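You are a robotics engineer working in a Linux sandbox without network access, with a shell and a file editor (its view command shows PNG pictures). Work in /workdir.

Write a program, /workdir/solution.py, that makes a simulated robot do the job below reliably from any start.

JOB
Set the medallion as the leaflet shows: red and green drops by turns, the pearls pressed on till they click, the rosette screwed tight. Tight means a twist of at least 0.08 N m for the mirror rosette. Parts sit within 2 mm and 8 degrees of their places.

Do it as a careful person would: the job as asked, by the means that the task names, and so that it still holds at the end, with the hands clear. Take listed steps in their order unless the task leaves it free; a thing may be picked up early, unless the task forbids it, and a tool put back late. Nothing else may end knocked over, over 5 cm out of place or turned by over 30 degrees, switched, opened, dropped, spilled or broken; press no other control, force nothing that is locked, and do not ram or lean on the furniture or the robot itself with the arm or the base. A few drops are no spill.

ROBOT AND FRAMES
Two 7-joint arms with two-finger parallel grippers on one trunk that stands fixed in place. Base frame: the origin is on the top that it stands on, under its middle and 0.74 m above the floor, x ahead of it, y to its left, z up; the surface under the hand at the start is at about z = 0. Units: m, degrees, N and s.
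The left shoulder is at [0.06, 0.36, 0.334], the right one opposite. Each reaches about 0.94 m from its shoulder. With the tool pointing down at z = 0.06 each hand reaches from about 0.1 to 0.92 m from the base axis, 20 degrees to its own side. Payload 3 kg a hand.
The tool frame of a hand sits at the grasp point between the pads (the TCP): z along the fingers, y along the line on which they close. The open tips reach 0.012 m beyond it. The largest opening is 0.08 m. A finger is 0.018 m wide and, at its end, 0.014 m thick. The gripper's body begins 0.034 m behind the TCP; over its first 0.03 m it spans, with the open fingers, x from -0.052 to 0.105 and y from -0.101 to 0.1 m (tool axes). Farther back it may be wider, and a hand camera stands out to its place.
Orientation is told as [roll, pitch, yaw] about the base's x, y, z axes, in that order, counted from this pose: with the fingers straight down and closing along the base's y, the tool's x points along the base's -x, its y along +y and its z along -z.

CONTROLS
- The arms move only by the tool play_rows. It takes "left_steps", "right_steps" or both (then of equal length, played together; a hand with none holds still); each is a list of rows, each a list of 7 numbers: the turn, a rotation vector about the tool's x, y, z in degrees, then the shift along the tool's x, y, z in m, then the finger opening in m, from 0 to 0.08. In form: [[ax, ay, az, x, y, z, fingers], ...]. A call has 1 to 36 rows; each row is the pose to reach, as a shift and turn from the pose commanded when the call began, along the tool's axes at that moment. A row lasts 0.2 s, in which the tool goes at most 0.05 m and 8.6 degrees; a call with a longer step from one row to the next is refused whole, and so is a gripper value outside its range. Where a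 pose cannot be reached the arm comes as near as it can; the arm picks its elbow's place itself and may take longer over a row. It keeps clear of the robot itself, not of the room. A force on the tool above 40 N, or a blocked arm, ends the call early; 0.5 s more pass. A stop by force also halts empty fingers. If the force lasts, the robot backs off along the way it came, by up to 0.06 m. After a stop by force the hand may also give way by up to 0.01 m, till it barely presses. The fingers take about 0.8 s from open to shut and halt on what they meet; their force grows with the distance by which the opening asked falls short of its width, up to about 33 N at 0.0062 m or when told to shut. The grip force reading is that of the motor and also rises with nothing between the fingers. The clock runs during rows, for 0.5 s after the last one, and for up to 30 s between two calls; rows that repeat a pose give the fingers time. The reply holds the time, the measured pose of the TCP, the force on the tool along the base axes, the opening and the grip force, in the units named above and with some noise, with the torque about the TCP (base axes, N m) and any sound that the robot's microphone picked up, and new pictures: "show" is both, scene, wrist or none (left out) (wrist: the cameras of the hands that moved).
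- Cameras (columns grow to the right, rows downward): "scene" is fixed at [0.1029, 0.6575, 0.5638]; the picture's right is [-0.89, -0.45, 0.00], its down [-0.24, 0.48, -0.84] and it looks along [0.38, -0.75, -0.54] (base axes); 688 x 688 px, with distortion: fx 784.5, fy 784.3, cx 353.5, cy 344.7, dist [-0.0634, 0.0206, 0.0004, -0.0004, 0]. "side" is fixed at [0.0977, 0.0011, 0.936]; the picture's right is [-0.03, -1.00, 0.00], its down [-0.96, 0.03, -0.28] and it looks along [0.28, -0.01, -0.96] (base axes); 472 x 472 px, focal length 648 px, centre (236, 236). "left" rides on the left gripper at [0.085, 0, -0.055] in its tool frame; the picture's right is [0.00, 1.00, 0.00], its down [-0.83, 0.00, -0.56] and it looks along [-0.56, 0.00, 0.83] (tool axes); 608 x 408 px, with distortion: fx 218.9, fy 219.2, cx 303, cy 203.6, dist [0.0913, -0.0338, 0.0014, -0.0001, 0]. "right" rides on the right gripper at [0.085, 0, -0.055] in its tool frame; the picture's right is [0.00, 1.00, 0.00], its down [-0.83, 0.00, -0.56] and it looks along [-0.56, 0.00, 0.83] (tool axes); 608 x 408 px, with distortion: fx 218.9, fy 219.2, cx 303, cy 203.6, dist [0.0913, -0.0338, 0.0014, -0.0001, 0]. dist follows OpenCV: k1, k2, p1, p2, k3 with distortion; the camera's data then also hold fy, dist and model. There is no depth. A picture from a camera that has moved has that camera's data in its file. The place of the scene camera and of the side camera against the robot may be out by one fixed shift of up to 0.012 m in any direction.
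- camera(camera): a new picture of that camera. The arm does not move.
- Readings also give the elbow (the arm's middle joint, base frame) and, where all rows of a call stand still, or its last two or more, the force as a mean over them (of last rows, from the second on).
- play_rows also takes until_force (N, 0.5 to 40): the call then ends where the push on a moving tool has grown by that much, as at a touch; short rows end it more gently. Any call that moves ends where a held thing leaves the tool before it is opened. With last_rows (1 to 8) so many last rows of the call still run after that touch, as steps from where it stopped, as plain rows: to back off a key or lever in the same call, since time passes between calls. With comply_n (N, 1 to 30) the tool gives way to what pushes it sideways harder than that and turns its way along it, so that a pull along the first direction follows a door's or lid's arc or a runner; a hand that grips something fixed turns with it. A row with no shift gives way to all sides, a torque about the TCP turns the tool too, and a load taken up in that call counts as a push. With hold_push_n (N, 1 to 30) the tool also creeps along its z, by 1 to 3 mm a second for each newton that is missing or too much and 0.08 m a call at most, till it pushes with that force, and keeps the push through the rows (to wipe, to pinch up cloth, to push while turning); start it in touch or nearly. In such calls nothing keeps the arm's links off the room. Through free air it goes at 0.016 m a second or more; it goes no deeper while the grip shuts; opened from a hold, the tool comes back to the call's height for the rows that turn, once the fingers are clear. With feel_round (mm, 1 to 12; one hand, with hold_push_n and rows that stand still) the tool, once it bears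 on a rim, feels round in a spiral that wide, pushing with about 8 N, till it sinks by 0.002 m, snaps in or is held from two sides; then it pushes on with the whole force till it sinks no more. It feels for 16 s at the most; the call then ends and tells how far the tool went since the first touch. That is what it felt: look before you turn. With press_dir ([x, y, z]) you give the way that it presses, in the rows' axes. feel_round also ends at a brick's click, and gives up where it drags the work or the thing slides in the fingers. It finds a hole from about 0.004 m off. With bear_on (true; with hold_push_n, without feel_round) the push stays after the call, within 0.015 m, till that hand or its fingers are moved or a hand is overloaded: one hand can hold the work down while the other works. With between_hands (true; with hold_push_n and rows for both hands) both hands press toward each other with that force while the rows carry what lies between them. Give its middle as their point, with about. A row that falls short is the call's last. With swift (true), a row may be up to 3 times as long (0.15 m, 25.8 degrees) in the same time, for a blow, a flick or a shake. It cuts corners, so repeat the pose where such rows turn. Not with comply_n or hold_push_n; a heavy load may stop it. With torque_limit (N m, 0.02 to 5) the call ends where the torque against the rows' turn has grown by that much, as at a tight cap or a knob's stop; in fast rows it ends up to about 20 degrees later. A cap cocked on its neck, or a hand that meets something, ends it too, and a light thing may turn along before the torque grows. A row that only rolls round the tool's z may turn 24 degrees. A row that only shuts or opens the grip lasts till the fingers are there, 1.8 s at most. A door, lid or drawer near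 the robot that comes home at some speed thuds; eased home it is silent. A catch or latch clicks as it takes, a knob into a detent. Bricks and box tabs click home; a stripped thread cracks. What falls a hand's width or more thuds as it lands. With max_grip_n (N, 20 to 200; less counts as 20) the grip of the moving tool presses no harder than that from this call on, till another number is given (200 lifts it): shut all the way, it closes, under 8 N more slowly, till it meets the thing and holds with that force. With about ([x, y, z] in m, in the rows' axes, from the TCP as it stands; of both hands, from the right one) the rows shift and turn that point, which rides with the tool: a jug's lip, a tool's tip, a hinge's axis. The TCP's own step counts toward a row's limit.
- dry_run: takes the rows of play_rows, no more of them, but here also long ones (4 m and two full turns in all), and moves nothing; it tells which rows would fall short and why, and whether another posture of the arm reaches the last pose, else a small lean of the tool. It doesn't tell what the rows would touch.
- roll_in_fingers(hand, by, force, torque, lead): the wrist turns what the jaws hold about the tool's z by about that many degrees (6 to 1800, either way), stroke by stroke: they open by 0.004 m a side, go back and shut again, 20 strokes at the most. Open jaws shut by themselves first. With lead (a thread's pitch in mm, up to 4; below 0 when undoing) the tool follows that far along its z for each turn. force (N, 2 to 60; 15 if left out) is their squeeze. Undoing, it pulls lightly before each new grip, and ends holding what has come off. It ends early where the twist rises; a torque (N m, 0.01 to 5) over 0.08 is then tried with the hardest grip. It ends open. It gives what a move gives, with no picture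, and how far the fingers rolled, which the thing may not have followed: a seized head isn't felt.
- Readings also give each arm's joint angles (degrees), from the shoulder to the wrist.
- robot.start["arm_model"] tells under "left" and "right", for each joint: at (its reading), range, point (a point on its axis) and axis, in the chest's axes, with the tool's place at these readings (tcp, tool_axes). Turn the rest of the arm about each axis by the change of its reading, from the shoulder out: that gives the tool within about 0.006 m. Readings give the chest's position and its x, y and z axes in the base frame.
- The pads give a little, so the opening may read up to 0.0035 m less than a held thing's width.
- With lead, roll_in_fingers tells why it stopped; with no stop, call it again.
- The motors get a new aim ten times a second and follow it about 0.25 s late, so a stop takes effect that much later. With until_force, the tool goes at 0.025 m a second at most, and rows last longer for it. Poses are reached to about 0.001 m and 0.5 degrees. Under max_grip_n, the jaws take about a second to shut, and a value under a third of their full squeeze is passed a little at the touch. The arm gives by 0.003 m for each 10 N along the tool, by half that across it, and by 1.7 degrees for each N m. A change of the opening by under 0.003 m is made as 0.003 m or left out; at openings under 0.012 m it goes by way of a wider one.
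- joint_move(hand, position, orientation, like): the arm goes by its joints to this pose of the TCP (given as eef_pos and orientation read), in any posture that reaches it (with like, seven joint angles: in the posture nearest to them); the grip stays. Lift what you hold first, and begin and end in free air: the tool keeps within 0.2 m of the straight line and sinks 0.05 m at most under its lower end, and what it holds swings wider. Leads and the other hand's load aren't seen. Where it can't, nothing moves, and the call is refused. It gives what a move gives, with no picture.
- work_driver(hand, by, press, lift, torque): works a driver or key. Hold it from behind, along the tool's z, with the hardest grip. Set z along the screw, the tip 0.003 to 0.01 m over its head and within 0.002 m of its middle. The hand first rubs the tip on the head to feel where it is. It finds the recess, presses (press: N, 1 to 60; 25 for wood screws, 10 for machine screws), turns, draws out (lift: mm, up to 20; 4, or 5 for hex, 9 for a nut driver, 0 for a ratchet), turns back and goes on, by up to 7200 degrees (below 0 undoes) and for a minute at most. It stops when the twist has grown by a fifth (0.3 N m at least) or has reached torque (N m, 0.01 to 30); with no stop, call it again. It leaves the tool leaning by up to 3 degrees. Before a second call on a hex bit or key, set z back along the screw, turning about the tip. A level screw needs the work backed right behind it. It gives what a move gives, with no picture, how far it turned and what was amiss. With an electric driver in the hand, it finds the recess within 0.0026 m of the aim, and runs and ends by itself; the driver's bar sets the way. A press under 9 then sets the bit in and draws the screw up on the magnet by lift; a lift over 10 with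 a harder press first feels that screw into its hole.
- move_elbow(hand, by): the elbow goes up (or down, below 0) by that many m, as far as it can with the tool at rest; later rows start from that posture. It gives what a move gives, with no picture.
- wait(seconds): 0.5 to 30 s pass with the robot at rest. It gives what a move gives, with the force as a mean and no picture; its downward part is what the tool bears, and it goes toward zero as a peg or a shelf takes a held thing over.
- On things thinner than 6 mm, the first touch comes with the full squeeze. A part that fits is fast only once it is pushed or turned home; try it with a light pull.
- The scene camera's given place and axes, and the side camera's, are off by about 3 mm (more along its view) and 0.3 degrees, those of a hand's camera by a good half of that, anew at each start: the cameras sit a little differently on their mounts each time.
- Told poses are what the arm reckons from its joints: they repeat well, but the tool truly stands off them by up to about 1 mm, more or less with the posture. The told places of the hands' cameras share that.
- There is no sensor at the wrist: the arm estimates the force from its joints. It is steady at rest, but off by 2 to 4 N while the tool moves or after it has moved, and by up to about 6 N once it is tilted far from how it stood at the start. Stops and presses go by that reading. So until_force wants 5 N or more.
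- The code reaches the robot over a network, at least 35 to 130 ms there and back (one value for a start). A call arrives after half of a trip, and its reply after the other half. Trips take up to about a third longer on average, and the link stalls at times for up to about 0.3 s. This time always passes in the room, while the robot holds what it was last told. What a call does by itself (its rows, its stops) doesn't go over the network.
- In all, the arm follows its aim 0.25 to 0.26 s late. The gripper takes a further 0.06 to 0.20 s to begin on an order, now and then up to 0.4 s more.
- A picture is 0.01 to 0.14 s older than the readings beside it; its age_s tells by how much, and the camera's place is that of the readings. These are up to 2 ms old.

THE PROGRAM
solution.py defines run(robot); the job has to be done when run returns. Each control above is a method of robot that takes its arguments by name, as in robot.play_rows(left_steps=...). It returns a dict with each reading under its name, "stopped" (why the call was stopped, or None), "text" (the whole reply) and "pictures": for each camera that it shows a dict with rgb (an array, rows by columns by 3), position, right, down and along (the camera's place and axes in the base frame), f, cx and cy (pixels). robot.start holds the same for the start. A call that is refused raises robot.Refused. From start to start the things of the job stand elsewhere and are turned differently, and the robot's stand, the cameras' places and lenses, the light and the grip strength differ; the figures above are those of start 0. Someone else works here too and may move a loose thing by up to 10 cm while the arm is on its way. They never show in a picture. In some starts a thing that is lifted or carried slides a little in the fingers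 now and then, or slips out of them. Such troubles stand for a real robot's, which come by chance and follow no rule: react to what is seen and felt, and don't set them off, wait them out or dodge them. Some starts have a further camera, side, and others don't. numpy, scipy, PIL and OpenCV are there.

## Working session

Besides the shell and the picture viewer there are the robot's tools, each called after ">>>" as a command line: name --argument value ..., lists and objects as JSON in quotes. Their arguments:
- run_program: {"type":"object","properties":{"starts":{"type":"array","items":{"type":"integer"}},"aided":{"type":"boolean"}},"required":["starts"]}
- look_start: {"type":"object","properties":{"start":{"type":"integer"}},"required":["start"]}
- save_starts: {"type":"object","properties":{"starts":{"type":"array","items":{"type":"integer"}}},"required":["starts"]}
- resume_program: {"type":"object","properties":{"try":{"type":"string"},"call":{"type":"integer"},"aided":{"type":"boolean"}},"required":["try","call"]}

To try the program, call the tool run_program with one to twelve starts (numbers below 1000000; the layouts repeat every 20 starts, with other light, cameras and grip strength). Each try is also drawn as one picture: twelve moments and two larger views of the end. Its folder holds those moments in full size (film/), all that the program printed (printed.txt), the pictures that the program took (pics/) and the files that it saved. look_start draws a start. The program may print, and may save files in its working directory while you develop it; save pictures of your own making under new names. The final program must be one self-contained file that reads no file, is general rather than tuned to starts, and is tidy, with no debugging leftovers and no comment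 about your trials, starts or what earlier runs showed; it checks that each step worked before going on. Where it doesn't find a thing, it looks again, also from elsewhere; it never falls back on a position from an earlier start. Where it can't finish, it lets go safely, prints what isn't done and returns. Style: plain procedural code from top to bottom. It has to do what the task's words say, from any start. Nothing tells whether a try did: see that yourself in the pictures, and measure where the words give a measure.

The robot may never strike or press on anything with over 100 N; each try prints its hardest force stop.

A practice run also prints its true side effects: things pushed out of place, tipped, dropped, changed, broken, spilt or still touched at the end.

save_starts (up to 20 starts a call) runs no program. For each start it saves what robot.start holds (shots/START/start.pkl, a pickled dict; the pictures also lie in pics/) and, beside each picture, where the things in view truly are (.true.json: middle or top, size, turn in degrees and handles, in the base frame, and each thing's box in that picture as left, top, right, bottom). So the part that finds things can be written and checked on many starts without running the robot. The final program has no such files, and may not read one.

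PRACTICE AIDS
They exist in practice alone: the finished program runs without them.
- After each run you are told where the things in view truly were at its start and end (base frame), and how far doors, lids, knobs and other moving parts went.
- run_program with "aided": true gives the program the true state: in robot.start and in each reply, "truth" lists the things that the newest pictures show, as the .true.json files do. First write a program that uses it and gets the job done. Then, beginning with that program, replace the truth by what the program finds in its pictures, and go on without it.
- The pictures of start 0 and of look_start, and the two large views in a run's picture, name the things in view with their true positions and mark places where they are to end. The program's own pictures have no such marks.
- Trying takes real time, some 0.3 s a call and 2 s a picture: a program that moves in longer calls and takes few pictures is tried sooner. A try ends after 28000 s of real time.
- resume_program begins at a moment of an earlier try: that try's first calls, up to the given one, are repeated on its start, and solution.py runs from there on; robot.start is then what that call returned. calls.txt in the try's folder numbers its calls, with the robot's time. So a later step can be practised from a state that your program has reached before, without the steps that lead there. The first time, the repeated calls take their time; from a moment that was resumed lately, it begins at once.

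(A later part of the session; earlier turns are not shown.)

```bash
cd /workdir && cat src/6_parts.py src/7_survey.py
```

```text
# ---------------------------------------------------------------- how a part lies

FREE_FIT = [0.005, 0.005, 0.005, 0.2, 0.2, 0.2]
LEVEL_FIT = [0.005, 0.005, 0.0002, 1e-6, 1e-6, 0.2]


def colour_score(views, kind, places, axes, count=400):
    """For each pose: the area (mm2) of the part that has the right colour in the pictures, less the area that hasn't."""
    shape = SHAPES[kind]
    points, total = placed(shape.spots[:count], places, axes), 0
    for view in views:
        way = np.einsum("ni,nij->nj", unit(view.place - places), axes)
        weight = np.maximum(way @ shape.normals[:count].T, 0) * shape.in_sight[(way @ DIRECTIONS.T).argmax(1), :count]
        where = pixels(view, points)
        for index, colour in enumerate(shape.colours):
            mine = shape.piece[:count] == index
            total = total + np.sum(weight[:, mine] * sample(view.colour[colour], where[:, mine]), 1)
    return total * shape.spot_area * 400 / count / len(views)


def search_by_colour(views, kind, near):
    """A few well-fitting poses of a drop or the rosette about a place, the best first."""
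    axes = Rotation.random(2400, rng=S.rng).as_matrix()
    axes[:400] = turn(UP * S.rng.uniform(0, 360, (400, 1)))
    places = near + S.rng.normal(0, 2.5 * MM, (len(axes), 3))
    scores = colour_score(views, kind, places, axes, 100)
    for keep, count, step in [(60, 100, 1), (50, 100, 1), (40, 100, 0.8), (30, 100, 0.6), (20, 200, 0.5), (16, 200, 0.4),
                              (12, 200, 0.3), (8, 400, 0.25), (6, 400, 0.2), (4, 400, 0.15), (4, 400, 0.1)]:
        best = np.argsort(-scores)[:keep]
        if keep in (50, 30, 16):
            places[best[-4:]], axes[best[-4:]] = places[best[:4]], axes[best[:4]] @ turn(UP * 180)
        jolts = S.rng.normal(0, step, (keep, 24, 6)) * (np.arange(24) > 0)[:, None]
        places = (places[best, None] + jolts[..., :3] * 2 * MM).reshape(-1, 3)
        axes = turn(jolts[..., 3:].reshape(-1, 3) * 16) @ np.repeat(axes[best], 24, 0)
        scores = colour_score(views, kind, places, axes, count)
        best = scores.reshape(keep, 24).argmax(1) + 24 * np.arange(keep)
        places, axes, scores = places[best], axes[best], scores[best]
    return [SimpleNamespace(kind=kind, p=places[k], R=axes[k], area=scores[k]) for k in np.argsort(-scores)]


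def other_tilts(views, guess):
    """A round part at many tilts about a guess, each shifted to where its colours fit best."""
    axes = turn(swing(UP, DIRECTIONS[DIRECTIONS @ guess.R[:, 2] > 0.4]))
    places = np.tile(guess.p, (len(axes), 1))
    for step in (3, 2, 1, 0.5):
        tried = places[:, None] + lattice(*[[0, -step, step]] * 3) * MM
        scores = colour_score(views, guess.kind, tried.reshape(-1, 3), np.repeat(axes, 27, 0), 200)
        places = tried[np.arange(len(axes)), scores.reshape(-1, 27).argmax(1)]
    return [SimpleNamespace(kind=guess.kind, p=p, R=R) for p, R in zip(places, axes)]


def fit_outline(views, part, heights, freedom):
    """Move the part till its outline lies on the edges in the pictures. Gives how well it fits."""
    moved = np.zeros(6)
    for window in (2.5, 1.5, 1.2):
        slopes, profiles = [], []
        for view in views:
            points, tangents = part_outline(view, part.kind, part.p, part.R)
            keep = in_sight(view, points, heights)
            rates, profile = edge_profiles(view, view.rgb, points[keep], tangents[keep])
            slopes.append(body_slopes(rates, points[keep], part.p))
            profiles.append(profile)
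        change, quality = settle_on_edges(np.vstack(slopes), np.vstack(profiles), freedom, window, -moved)
        nudge(part, change)
        moved += change
    return quality


def rate_pose(views, part, heights, freedom):
    """Fit the pose to the edges; then rate it by edges, by colours and by whether it rests on anything."""
    part.fit = fit_outline(views, part, heights, freedom)
    part.area = colour_score(views, part.kind, part.p[None], part.R[None])[0]
    gap = headroom(heights, placed(SHAPES[part.kind].spots, part.p, part.R))
    part.rating = 2 * part.area / (abs(part.area) + 450) + part.fit - 0.04 * np.clip(abs(gap) / MM - 1.5, 0, 5)
    return part


def identify(views, near):
    """The drop or rosette that the pictures show about this place, or None."""
    heights, support = ground_map(), support_map()
    for view in views:
        for metal in ("gold", "brass"):
            view.colour[metal] = np.minimum(view.colour[metal], 1 - frame_pixels(view))
    guesses = [guess for kind in ("red", "green", "rosette") for guess in search_by_colour(views, kind, near)]
    best = max(guesses, key=lambda guess: guess.area)
    guesses += search_by_colour(views, best.kind, np.append(best.p[:2], near[2]))
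    poses = []
    for guess in sorted(guesses, key=lambda guess: -guess.area)[:6]:
        if guess.R[2, 2] > 0.8:
            p = np.append(guess.p[:2], support[map_cells(guess.p)] + SHAPES[guess.kind].bottom)
            level = SimpleNamespace(kind=guess.kind, p=p, R=turn(UP * bearing(guess.R[:, 0])))
            poses.append(rate_pose(views, level, heights, LEVEL_FIT))
            level.rating += 0.1
        poses.append(rate_pose(views, guess, heights, FREE_FIT))
    if best.kind == "rosette" and best.R[2, 2] < 0.3:
        poses += [rate_pose(views, guess, heights, FREE_FIT) for guess in other_tilts(views, best)]
    best = max(poses, key=lambda pose: pose.rating)
    around = [sample(view.colour[SHAPES[best.kind].colours[-1]], about(view, best.p[None], circle(21))) > 0 for view in views]
    return best if best.area > 50 and (best.kind == "rosette" or np.mean(around) < 0.25) else None


def about(view, places, offsets):
    """The pixels at these offsets (mm), square to the line of sight, from each of the places."""
    way = unit(view.place - places)
    first = unit(np.cross(way, view.axes[:, 0]))
    return pixels(view, places[:, None] + MM * (offsets[:, :1] * first[:, None] + offsets[:, 1:] * np.cross(way, first)[:, None]))


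def edge_along(view, curves, axis):
    """How much (-1 to 1) the picture's edges run along these curves of pixels."""
    if not hasattr(view, "grain"):
        across, down = [cv2.Sobel(view.rgb, -1, *order) / 8 for order in ((1, 0), (0, 1))]
        xx, xy, yy = (across * across).mean(2), (across * down).mean(2), (down * down).mean(2)
        floor = (0.008 * cv2.GaussianBlur(view.rgb.mean(2), (0, 0), 3) + 0.3) ** 2
        view.grain = np.dstack([xx - yy, 2 * xy]) / (xx + yy + floor)[..., None] * open_pixels(view)[..., None]
    tx, ty = np.moveaxis(unit(np.gradient(curves, axis=axis)), -1, 0)
    grain = sample(view.grain, curves)
    return grain[..., 0] * (ty * ty - tx * tx) - grain[..., 1] * 2 * tx * ty


def ring_score(view, places, count=32):
    """How much the picture shows the round rim of a pearl at each of the places (at most 1)."""
    return edge_along(view, about(view, places, circle(PEARL_RADIUS / MM, count)), 1).mean(1)


def pearl_score(views, places, weights):
    """How much the pictures show a round, white, glinting thing at each of the places (at most 1)."""
    totals = np.zeros((4, len(places)))
    for view, weight in zip(views, weights):
        near = weight > 0
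        light = np.log(view.rgb.mean(2) + 6)
        inside = about(view, places[near], np.vstack([circle(1.2, 3), circle(3.2, 8), circle(5.3, 13)]))
        shine = sample(light, inside)
        glint = shine.max(1) - np.sort(sample(light, about(view, places[near], circle(6.4, 24))))[:, 16]
        white = sample(view.colour["white"], inside).mean(1)
        bright = shine.mean(1) - np.percentile(light, 80)
        totals[:, near] += weight[near] * np.array([ring_score(view, places[near], 24), np.minimum(glint, 0.3), white, bright])
    ring, glint, white, bright = totals / (np.sum(weights, 0) + 0.05)
    return np.maximum(ring, 0) * np.maximum(glint, 0) * 3 * (white > 0) * (bright > -0.9)


def search_pearl(views, near):
    places = near + lattice(np.arange(-12, 12.1, 1), np.arange(-12, 12.1, 1), [0]) * MM
    places[:, 2] = support_map()[map_cells(places)] + 6 * MM
    scores = pearl_score(views, places, np.ones((len(views), len(places))))
    places = places[scores.argmax()] + lattice(*[np.arange(-2, 2.1, 0.5)] * 2, [-1.5, -0.75, 0, 0.75, 1.5]) * MM
    rings = np.mean([ring_score(view, places) for view in views], 0)
    pearl = SimpleNamespace(kind="pearl", p=places[rings.argmax()], R=np.eye(3), score=scores.max(), ring=rings.max())
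    fit_outline(views, pearl, ground_map(), [2 * MM] * 3 + [1e-6] * 3)
    return pearl if pearl.score > 0.2 and pearl.ring > 0.32 else None


def pearl_silhouette(view, light, p):
    """Centre a pearl in the picture. Gives its place, spokes from there, the outline's radius along each and how plain it is."""
    radii = np.arange(4.6, 9.3, 0.1)
    for _ in range(2):
        spokes = np.cross(part_outline(view, "pearl", p, None)[1], unit(view.place - p))
        rays = sample(light, pixels(view, p + spokes[:, None] * radii[:, None] * MM))
        fall = rays[:, :-6] - rays[:, 6:]
        excess = radii[3:-3][fall.argmax(1)] - PEARL_RADIUS / MM
        slopes, change = np.column_stack([spokes @ view.axes[:, :2], np.ones(len(spokes))]), np.zeros(3)
        for width in (1, 0.6, 0.4, 0.3, 0.2, 0.2):
            trust = slopes.T * np.exp(-0.5 * ((excess - slopes @ change) / width) ** 2)
            change = np.linalg.solve(trust @ slopes + np.diag([0.1, 0.1, 3]), trust @ excess)
        p = p + view.axes[:, :2] @ change[:2] * MM
    return p, spokes, PEARL_RADIUS + (excess - slopes @ change) * MM, np.clip(fall.max(1) / 0.1, 0, 1)


def hole_direction(views, near):
    """Where a pearl's hole points, by the notch that its flat makes in the outline and by its dark mouth; and how plainly."""
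    holes, evidence = spread_directions(2500), 0
    sideways = unit(np.cross(holes, [3, 5, 1]))
    around = np.stack([a * sideways + b * np.cross(holes, sideways) for a, b in circle(3.3 * MM, 8)])
    for view in views:
        light = np.log(view.rgb[..., :2].mean(2) + 30)
        light = np.minimum(light, 0.1 + np.median(sample(light, about(view, near[None], circle(3.5)))))
        p, spokes, radius, plain = pearl_silhouette(view, light, near)
        outward, facing = holes @ spokes.T, holes @ unit(view.place - p)
        middle = np.arctan2(facing[:, None], outward)
        half = np.arccos(np.minimum(PEARL_FLAT / np.hypot(facing[:, None], outward), 1))
        rims = PEARL_RADIUS * np.where(outward > PEARL_FLAT, np.cos([half + middle, half - abs(middle)]), 1)
        notched, whole = [1 / (1 + (miss / (0.22 * MM)) ** 2) for miss in (abs(radius - rims).min(0), radius - PEARL_RADIUS)]
        mouth = p + holes * 5.5 * MM
        dark = np.sort(sample(light, pixels(view, mouth + around)), 0)[1] - sample(light, pixels(view, mouth))
        evidence = evidence + (notched - whole) @ plain + 6 * np.clip(2 * facing - 0.9, 0, 1) * np.clip(dark * 4 - 0.4, -0.5, 1.5)
    return holes[evidence.argmax()], evidence.max()


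# ---------------------------------------------------------------- the table from above

MAP_GRID = lattice(*map(np.arange, MAP_SHAPE)).reshape(*MAP_SHAPE, 2) * MM + MAP_CORNER


def view_weight(view, points):
    """How well the picture shows each of the points: best from straight above, not at all behind the frame."""
    way, where = unit(view.place - points), pixels(view, points)
    shown = (sample(open_pixels(view), where) > 0.99) & (way @ view.axes[:, 2] < -0.5)
    return shown * ((sample(frame_pixels(view), where) == 0) | (points[..., 2] >= PLATE_TOP - MM)) * way[..., 2] ** 10


def overhead(views, colours, heights):
    """Maps of how surely things at these heights have each of the colours; -2 where no picture tells."""
    points = np.dstack([MAP_GRID, np.broadcast_to(heights, MAP_SHAPE)])
    totals, weights = dict.fromkeys(colours, 0), 1e-12
    for view in views:
        where, weight = pixels(view, points), view_weight(view, points)
        weights = weights + weight
        for colour in colours:
            totals[colour] = totals[colour] + weight * (sample(view.colour[colour], where) + 2)
    return [(totals[colour] / weights - 2).astype(np.float32) for colour in colours]


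def cleaned(mask, operation, size):
    return cv2.morphologyEx(mask.astype(np.uint8), operation, cv2.getStructuringElement(cv2.MORPH_ELLIPSE, (size, size)))


def blobs(mask):
    """The cells of each patch of the mask, the largest first."""
    count, labels, stats, _ = cv2.connectedComponentsWithStats(mask.astype(np.uint8))
    found = []
    for label in 1 + np.argsort(-stats[1:, 4]):
        left, top, width, height, _ = stats[label]
        rows, columns = np.nonzero(labels[top:top + height, left:left + width] == label)
        found.append((rows + top, columns + left))
    return found


def find_frame(views):
    """The frame, roughly: a gold disc with six dark seats. None if the pictures show none."""
    gold, = overhead(views, ["gold"], PLATE_TOP)
    offsets = lattice(np.arange(-80, 81), np.arange(-80, 81)).reshape(161, 161, 2)
    radius = np.linalg.norm(offsets, axis=2)
    best = 0.3, None
    for yaw in range(-30, 30, 3):
        from_seat = heading(wrap(6 * (bearing(offsets) - yaw - 30)) / 6)[..., :2] * radius[..., None] - [34, 0]
        from_spoke = heading(wrap(6 * (bearing(offsets) - yaw)) / 6)[..., :2] * radius[..., None] - [38, 0]
        pattern = sum(sign * area / area.sum() for sign, area in [
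            (2, (radius > 46) & (radius < 60)), (-2, (radius > 67) & (radius < 80)),
            (1, np.linalg.norm(from_spoke, axis=2) < 6), (-1, np.linalg.norm(from_seat, axis=2) < 6)])
        scores = cv2.filter2D(gold, -1, pattern.astype(np.float32)) / 6
        if scores.max() > best[0]:
            place = MAP_GRID.reshape(-1, 2)[scores.argmax()]
            best = scores.max(), SimpleNamespace(p=np.append(place, PLATE_TOP), R=turn(UP * yaw))
    return best[1]


def find_board(views):
    """The board, by its felt."""
    felt, = overhead(views, ["felt"], BOARD_TOP)
    cells = blobs(cleaned(felt > 0, cv2.MORPH_OPEN, 9))[0]
    middle, _, angle = cv2.minAreaRect(MAP_GRID[cells].astype(np.float32))
    return SimpleNamespace(p=np.array([*middle, 0.0]), R=turn(UP * wrap(4 * angle) / 4))


def leaflet_points(foot, yaw, along, up):
    """Points on the leaflet, which leans back by 30 degrees; foot is on its lower edge."""
    slope = heading(yaw) * 0.5 + UP * 0.866
    return foot + along[..., None] * heading(yaw + 90) + up[..., None] * slope


def find_leaflet(views):
    """The middle of the leaflet's lower edge and its yaw: where its print is alike in all the pictures."""
    middle = S.board.p
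    prints = [cv2.GaussianBlur(np.dstack([np.log(view.rgb[..., 2] + 6), view.colour["gold"] * 0.3, open_pixels(view)]), (0, 0), 1.5)
              for view in views]
    spots = lattice(np.arange(-0.15, 0.151, 0.006), np.arange(0.01, 0.13, 0.006)).T

    def unlikeness(x, yaw):
        points = leaflet_points(np.array([x, middle[1], 0]), yaw, *spots)
        seen = np.array([sample(image, pixels(view, points)) for view, image in zip(views, prints)])
        weight = seen[..., 2:] > 0.999
        values = seen[..., :2] - np.sum(seen[..., :2] * weight, 1, keepdims=True) / (weight.sum(1, keepdims=True) + 1)
        common = np.sum(values * weight, 0) / np.maximum(weight.sum(0), 1)
        return (np.sum((values - common) ** 2 * weight) + 1) / (np.sum(values ** 2 * weight * (weight.sum(0) > 1)) + 1)

    x, yaw = min(lattice(middle[0] + np.arange(0.12, 0.27, 0.004), np.arange(-12, 13, 2)), key=lambda a: unlikeness(*a))
    x, yaw = min(lattice(x + np.arange(-4, 5) * MM, yaw + np.arange(-2, 2.1, 0.4)), key=lambda a: unlikeness(*a))
    along = np.arange(-0.4, 0.4, MM)
    points = leaflet_points(np.array([x, middle[1], 0]), yaw, along[:, None], np.arange(0.01, 0.06, 0.002)[None])
    weights = np.array([view_weight(view, points) ** 0.3 for view in views])
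    blue = np.array([sample(view.rgb, pixels(view, points))[..., 2] for view in views])
    shade = np.log(6 + np.sum(blue * weights, 0) / (weights.sum(0) + 1e-9))
    steps = np.clip(shade[4:] - shade[:-4], -0.2, 0.2).mean(1)
    shift = along[212 + np.argmax(steps[:-420] - steps[420:])]
    return np.array([x, middle[1], 0]) + shift * heading(yaw + 90), yaw


def map_fixtures(views):
    """Put the board, the leaflet and all else that is not a part on the map."""
    S.board = find_board(views)
    S.level = np.zeros(MAP_SHAPE, np.float32)
    raise_outline(S.level, placed(BOARD_CORNERS, S.board.p, S.board.R), BOARD_TOP)

    foot, yaw = find_leaflet(views)
    behind, along = np.moveaxis((MAP_GRID - foot[:2]) @ turn(UP * yaw)[:2, :2], -1, 0)
    S.leaflet = np.where(abs(along) < 0.213, np.clip((behind + MM) * 1.732, 0, 0.28), 0).astype(np.float32)
    S.leaflet[behind > 0.21] = 0.28

    red, green = overhead(views, ["red", "green"], 5 * MM)
    bare = (S.level == 0) & (S.leaflet == 0) & (abs(MAP_GRID[..., 0] - 0.4) < 0.25)
    large = ((red == -2) & bare & (abs(MAP_GRID[..., 1]) > 0.3)).astype(np.uint8)
    for mask in (red > 0, green > -0.5):
        for outline in cv2.findContours(cleaned(mask & bare, cv2.MORPH_CLOSE, 13), cv2.RETR_EXTERNAL, cv2.CHAIN_APPROX_SIMPLE)[0]:
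            if cv2.contourArea(outline) > 900:
                cv2.fillConvexPoly(large, cv2.convexHull(outline), 1)
    large = cleaned(cleaned(large, cv2.MORPH_CLOSE, 41), cv2.MORPH_DILATE, 9)
    depth = cv2.distanceTransform(large, cv2.DIST_L2, 3) * MM
    S.clutter = np.minimum(0.012 + 1.5 * depth, 0.07) * (depth > 0)
    S.fixtures = np.maximum.reduce([S.level, S.leaflet, S.clutter])
    for pin in placed(BOARD_PINS, S.board.p, S.board.R):
        raise_outline(S.fixtures, pin[:2] + circle(2.5 * MM), pin[2])


def support_map():
    """Heights of the level places on which a part may lie."""
    return np.where(np.linalg.norm(MAP_GRID - S.frame.p[:2], axis=2) < 0.068, PLATE_TOP, S.level)


def coloured_spots(views):
    """Places of the patches that may be a drop or the rosette."""
    support = support_map()
    red, green, gold = overhead(views, ["red", "green", "gold"], support + 9 * MM)
    free = (S.leaflet < 0.04) & (S.clutter == 0) & (abs(MAP_GRID[..., 0] - 0.38) < 0.26)
    spots, taken = [], np.zeros(MAP_SHAPE, bool)
    for mask in (red > 0, green > 0, None):
        if mask is None:
            mask = (np.maximum.reduce([red, green, gold]) > 0) & (support < PLATE_TOP) & (cleaned(taken, cv2.MORPH_DILATE, 19) == 0)
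            mask = cleaned(mask, cv2.MORPH_CLOSE, 7)
        for cells in blobs(cleaned(mask & free, cv2.MORPH_OPEN, 3)):
            if (130 if support[cells].max() == PLATE_TOP else 60) < len(cells[0]) < 2000:
                taken[cells] = True
                spots.append(np.append(MAP_GRID[cells].mean(0), np.median(support[cells]) + 8 * MM))
    return spots


def ring_spot(views):
    """Where the pictures best show the thin gold rim of an upright rosette, and how plainly."""
    radius = np.linalg.norm(lattice(*[np.arange(-26, 27)] * 2), axis=1).reshape(53, 53)
    rim, around = (radius > 16) & (radius < 19), (radius > 21.5) & (radius < 26)
    pattern = (rim / rim.sum() - around / around.sum()).astype(np.float32)
    scores = np.zeros(MAP_SHAPE)
    for level in (0, BOARD_TOP):
        gold = np.maximum(overhead(views, ["gold"], level + 0.021)[0], -1)
        here = (abs(support_map() - level) < MM) & (cleaned(np.maximum(S.leaflet, S.clutter) > 0, cv2.MORPH_DILATE, 21) == 0)
        scores[here] = cv2.filter2D(gold, -1, pattern)[here]
    best = np.unravel_index(scores.argmax(), MAP_SHAPE)
    return np.append(MAP_GRID[best], S.level[best] + SHAPES["rosette"].bottom), scores[best]


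def round_spots(views):
    """Places that show a pearl's rim, the likeliest first."""
    support = support_map()
    places = lattice(np.arange(0.1, 0.66, 1.5 * MM), np.arange(-0.5, 0.5, 1.5 * MM), [0])
    places[:, 2] = support[map_cells(places)] + 6 * MM
    places = places[np.maximum(S.leaflet, S.clutter)[map_cells(places)] == 0]
    weights = np.array([view_weight(view, places) ** 0.4 for view in views])
    scores, spots = pearl_score(views, places, weights * (weights > 0.25)), []
    while scores.max() > 0.06 and len(spots) < 12:
        spots.append((places[scores.argmax()], scores.max()))
        scores[np.linalg.norm(places - spots[-1][0], axis=1) < 14 * MM] = 0
    return spots
```

```bash
cd /workdir && cat src/8_grasp.py; cat dev/hook.py dev/main.py dev/build.sh dev/sum.sh dev/log.sh
```

```text
# ---------------------------------------------------------------- choosing grips

TILTS = lattice([0, -12, 12, -24, 24, 35, 45, 50], [0, -10, 10, -20, 20])
SETTING_TILTS = lattice(np.arange(-30, 51, 5), [0, -7, 7, -15, 15])
# What it costs to let a part go at a tilt. Beyond about 110 degrees a drop or the rosette falls on its face.
TILT_COSTS = dict.fromkeys(DROPS, ([0, 15, 35, 100, 110, 118, 180], [0, 0.2, 2, 5, 5.8, 8.5, 9.5]))
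TILT_COSTS["pearl"] = [0, 12, 30, 180], [0, 0.2, 2.8, 9]
TILT_COSTS["rosette"] = [0, 15, 30, 95, 102, 112, 180], [0, 0.2, 2, 3.5, 4.5, 9, 9.5]


def roomiest(options, heights, reachable):
    """The best of the options (arrays p, R, opening, width, cost) at which the hand has room and that is in reach."""
    maps = [(widened(heights, margin * MM), saving) for margin, saving in ((0, 20), (1, 4), (2, 1.3), (3, 0.4), (5, 0.3))]
    order, costs = np.argsort(options.cost), np.full(len(options.cost), np.inf)
    for first in range(0, len(order), 300):
        batch = order[first:first + 300]
        if options.cost[batch[0]] > min(np.sort(costs)[:20].max(), costs.min() + 2, 15):
            break
        costs[batch] = options.cost[batch] + 26
        for grown, saving in maps:
            p, R = options.p[batch], options.R[batch]
            points = placed(hand_points(options.opening[batch]), p, R)
            room = np.minimum.reduce([headroom(grown, points), headroom(grown, points - 0.02 * R[:, None, :, 2]),
                                      headroom(grown, placed(hand_points(options.width[batch]), p, R))])
            batch = batch[room > 0.4 * MM]
            costs[batch] -= saving
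    for _ in range(6):
        best = costs.argmin()
        if costs[best] > 15:
            return None
        choice = SimpleNamespace(**{name: values[best] for name, values in vars(options).items()})
        choice.cost = costs[best]
        if reachable(choice):
            return choice
        costs[np.einsum("ij,nij->n", choice.R, options.R) > 2.9] = np.inf
    return None


def map_about(part):
    """The map without the part, lowered if the part is seen to lie lower than the map allows."""
    corners = placed(SHAPES[part.kind].hull, part.p, part.R)
    lowest = corners[corners[:, 2].argmin()]
    return room_map(part) + np.clip(lowest[2] - support_map()[map_cells(lowest)], -2 * MM, 0)


def backed_off(pose, distance=0.03):
    return pose.p - distance * pose.R[:, 2], pose.R


def hand_for(part_pose, in_hand):
    """The hand's pose that puts what it holds at this pose."""
    R = part_pose[1] @ np.swapaxes(in_hand[1], -1, -2)
    return part_pose[0] - np.einsum("...ij,...j->...i", R, in_hand[0]), R


def setting_grip(part):
    """A grip from straight above with which an upright part can go to an open seat, or None."""
    shape, yaw = SHAPES[part.kind], bearing(part.R[:, 0])
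    seats = [seat for seat in S.seats if seat.kind == part.kind and not seat.filled]
    if part.R[2, 2] < 0.999 or part.doubtful or not seats:
        return None
    drop = part.kind in DROPS
    aside, depths = ([0, -2, 2], [8, 9.5]) if part.kind == "pearl" else ([0], [10])
    yaws, x, z, gap, seat = lattice([yaw, yaw + 180] if drop else np.arange(0, 360, 5), aside, depths, [5, 3], range(len(seats) if drop else 1)).T
    R = tool_axes(yaws)
    p = part.p + part.R @ shape.hold_middles[0] - (x[:, None] * R[..., 0] + z[:, None] * R[..., 2]) * MM
    width = np.full(len(p), np.ptp(shape.hull[:, 1]))
    cost = strain(p, R) + abs(x) / 4 + (z - depths[0]) / 3 + (5 - gap) / 8
    ends = np.array([seat_pose(seats[int(k)])[0] for k in seat]) + 0.02 * UP
    end_axes = tool_axes(yaws - yaw + [bearing(seat_pose(seats[int(k)])[1][:, 0]) for k in seat])
    cost += strain(ends, end_axes) * drop
    options = SimpleNamespace(p=p, R=R, width=width, opening=width + 2 * gap * MM, cost=cost, end=ends, end_axes=end_axes,
                              seat=[seats[int(k)] for k in seat])
    return roomiest(options, map_about(part), lambda grip: in_reach(grip.p, grip.R) and (not drop or in_reach(grip.end, grip.end_axes)))


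def uprighting(kind, axes_in_hand):
    """For each way of holding a part: the hand's pitch and roll that set it down most nearly upright, and their cost."""
    axes = tool_axes(0, *SETTING_TILTS.T) @ axes_in_hand[:, None]
    tilt = angle_between(axes[..., 2], UP)
    cost = np.interp(tilt, *TILT_COSTS[kind]) + (abs(SETTING_TILTS) / [120, 40]).sum(1) + 0.4 * (SETTING_TILTS[:, 0] > 45)
    if kind != "rosette":
        cost += 99 * (abs(SETTING_TILTS[:, 0] - 10) > 35)
    if kind in DROPS:
        cost += 6 * np.maximum(abs(axes[..., 2, 0]) - 0.4, 0)
    return SETTING_TILTS[cost.argmin(1)], cost.min(1)


def extent(points, mask):
    """The least and the greatest y of the points that the mask picks."""
    return np.stack([np.where(mask, points[..., 1], 1).min(-1), np.where(mask, points[..., 1], -1).max(-1)], -1)


def moving_grip(part):
    """Any grip with which the part can be taken elsewhere, best one that lets it be set upright; or None.

    As the jaws shut they turn the part till the line that it is held on runs from pad to pad.
    """
    shape = SHAPES[part.kind]
    yaws, tilt = lattice(np.arange(0, 360, 5), range(len(TILTS))).T
    tilt = TILTS[tilt.astype(int)]
    R = tool_axes(yaws, *tilt.T)
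    lines = shape.hold_lines @ part.R.T
    hold = (abs(R[..., 1] @ lines.T) + 0.15 * (np.arange(len(lines)) == 0) * (len(lines) < 5)).argmax(1)
    line = lines[hold] * np.sign(np.sum(lines[hold] * R[..., 1], 1))[:, None]
    askew = angle_between(line, R[..., 1])
    loose = R.swapaxes(1, 2) @ part.R
    gripped = R.swapaxes(1, 2) @ turn(swing(line, R[..., 1])) @ part.R
    setting_tilt, cost = uprighting(part.kind, gripped)
    cost += (askew / 20) ** 2 + (abs(tilt) / [120, 30]).sum(1) + 0.4 * (tilt[:, 0] > 45) + (abs(shape.hold_lines[hold, 2]) > 0.99)

    edges = (shape.ridges[:, :3] - shape.hold_middles[hold, None]).astype(np.float32)
    before, after = [edges @ axes.swapaxes(1, 2).astype(np.float32) for axes in (loose, gripped)]
    width = np.ptp(after[..., 1], axis=1)
    downward = -tool_axes(0, *setting_tilt.T)[:, 2]
    part_depth = np.einsum("nj,nkj->nk", downward, after).max(1)
    tip_depth = np.einsum("nj,nkj->nk", downward, hand_points(width)[:, HAND_SKIN[:, 2] > 0.011]).max(1)
    middles = part.p + shape.hold_middles[hold] @ part.R.T
    options = []
    for x, z in lattice([0, -2.5, 2.5, -5, 5], [3, 5, 6.5, 8, 9.5]) * MM:
        between = abs(before[..., 0] + x) < 10.5 * MM
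        span = extent(before, between)
        on_pads = extent(after, (abs(after[..., 0] + x) < 7.5 * MM) & (after[..., 2] + z < 10.5 * MM))
        missed = np.diff(span - extent(before, between & (before[..., 2] + z < 11 * MM)))[:, 0] + width - np.diff(on_pads)[:, 0]
        inside = np.array([x, 0, z])
        p = middles - np.einsum("nij,nj->ni", R, inside - np.outer(span.sum(1), [0, 0.5, 0]))
        fall = np.maximum(tip_depth + MM - part_depth - downward @ inside, 0)
        total = cost + strain(p, R) + (x / 0.005) ** 2 + max(z - 0.007, 0) / 0.004 + (fall / 3 + missed * 2) / MM
        place = inside - np.einsum("nij,nj->ni", gripped, shape.hold_middles[hold])
        options += [(p, R, width, np.diff(span)[:, 0] + 2 * gap, total + extra, place, gripped) for gap, extra in ((0.004, 0), (0.002, 0.5))]
    names = "p", "R", "width", "opening", "cost", "part_place", "part_axes"
    options = SimpleNamespace(**{name: np.concatenate(values) for name, values in zip(names, zip(*options))})
    options.seat = [None] * len(options.p)
    return roomiest(options, map_about(part), lambda grip: in_reach(grip.p, grip.R))


def spare_pose(part):
    """A pose for the hand that sets the held part down on free felt, as upright as may be; or None."""
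    tilt = uprighting(part.kind, part.in_hand[1][None])[0][0]
    heights = room_map()
    space = cv2.distanceTransform((abs(heights - BOARD_TOP) < MM).astype(np.uint8), cv2.DIST_L2, 5)[::6, ::6] * MM
    spots = MAP_GRID[::6, ::6].reshape(-1, 2)
    worth = np.minimum(space.ravel(), 0.045) / 0.008 - np.maximum(spots[:, 0] - S.board.p[0] - 0.03, 0) / 0.04
    worth -= abs(np.linalg.norm(spots - SHOULDER[S.hand], axis=1) - 0.45) / 0.15 + np.linalg.norm(spots - part.p[:2], axis=1) / 0.5
    best = np.argsort(-worth * (space.ravel() > 0.012) + 99 * (space.ravel() <= 0.012))[:120:4]
    n, yaws = lattice(best, np.arange(0, 360, 15)).T
    n, R = n.astype(int), tool_axes(yaws, *tilt)
    width = np.full(len(n), S.reply[S.hand + "_width"])
    lowest = min(placed(placed(SHAPES[part.kind].hull, *part.in_hand), np.zeros(3), R[0])[:, 2].min(),
                 (hand_points(width[0] + 8 * MM) @ R[0, 2]).min() - MM)
    p = np.column_stack([spots[n] - (R @ part.in_hand[0])[:, :2], np.full(len(n), BOARD_TOP - lowest)])
    cost = worth.max() - worth[n] + strain(p, R)
    seats = [seat for seat in S.seats if seat.kind == part.kind and not seat.filled]
    if seats and part.kind in DROPS:
        cost += angle_between((R @ part.in_hand[1])[..., 0], seat_pose(seats[0])[1][:, 0]) / 200
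    options = SimpleNamespace(p=p, R=R, width=width, opening=width + 8 * MM, cost=cost)
    return roomiest(options, heights, lambda pose: in_reach(pose.p, pose.R))


# ---- dev hook: logs every call
import pickle as _pk, time as _tm, builtins as _bi
LOG=[]; TAG=['']; _OUT=[]
def print(*a,**k): _OUT.append(' '.join(map(str,a)))
class _Spy:
    def __init__(s,r): s.r=r; s.start=r.start; s.Refused=r.Refused; LOG.append(('start','start',{},r.start))
    def __getattr__(s,n):
        f=getattr(s.r,n)
        def g(**kw):
            t=_tm.time(); r=f(**kw); r['real']=_tm.time()-t
            LOG.append((TAG[0],n,{k:v for k,v in kw.items() if not k.endswith('steps')},r))
            ex=[l for l in r['text'].split('\n') if l and ('short' in l or not l.startswith(('left','right','chest','t:','every row','stops so far'))) and n!='camera' and not l.endswith('.png')]
            ex=[l.replace('the force on the tool changed by as much as was asked; the commanded pose now lies on the row\'s line, as far along as the tool got','touch') for l in ex]
            if ex: print('      >>',len(LOG)-1,n,' / '.join(ex)[:330])
            return r
        return g
def _dump():
    out=[]
    for tag,n,kw,r in LOG:
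        r=dict(r)
        if r.get('pictures'):
            r['pictures']={c:dict(p,rgb=cv2.imencode('.png',p['rgb'])[1]) for c,p in r['pictures'].items()}
        out.append((tag,n,kw,r))
    _pk.dump(out,open('log.pkl','wb'))
    open('out.txt','w').write('\n'.join(_OUT)+'\n')
import traceback as _tb
np.set_printoptions(precision=1,suppress=True,linewidth=200)
_run=run
def run(robot):
    try: _run(_Spy(robot))
    except Exception: print(_tb.format_exc())
    finally:
        _dump(); _bi.print('\n'.join(l for l in _OUT if l.startswith(('END','Traceback')) or 'leant' in l or 'blocked' in l)[-600:])
cd /workdir; cat src/*.py dev/hook.py dev/main.py > solution.py; python -c "import solution"
# counts of notable events per run folder: bash dev/sum.sh 022
for d in /workdir/runs/$1*; do f=$d/out.txt; echo -n "$(basename $d): adv $(grep -c '^==' $f) surv $(grep -c '^survey' $f)";
for k in "NO POSTURE" "OTHER POSTURE" "JOINTS REFUSED" "NOT CLEAR" "play_rows.*short" "no grip" "not there" "not shown" "descent stopped" "slipped" "lost" "pushed" "no spare" "leant" "blocked" "thud" "Refused" "refused a call"; do n=$(grep -c "$k" $f); [ $n -gt 0 ] && echo -n " | $k $n"; done; echo; done
# brief log of a run: bash dev/log.sh 010_start65 [width] [from-time]
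grep -v '>> [0-9]* [a-z_]* hardest press[^/]*$\|in hand\|touch$\|heard: snap$' /workdir/runs/$1/out.txt | awk -v t=${3:-0} '/^==/{on=($2>=t)} on||t==0' | sed -E 's/([0-9]\.[0-9]{2})[0-9]+/\1/g; s/ +/ /g; s/\(1 is at the shoulder\)//; s/another posture of the arm reaches the last pose/AP/; s/out of reach, approached as far as the arm can/OOR/; s/\.0([],])/\1/g' | cut -c1-${2:-200}
```

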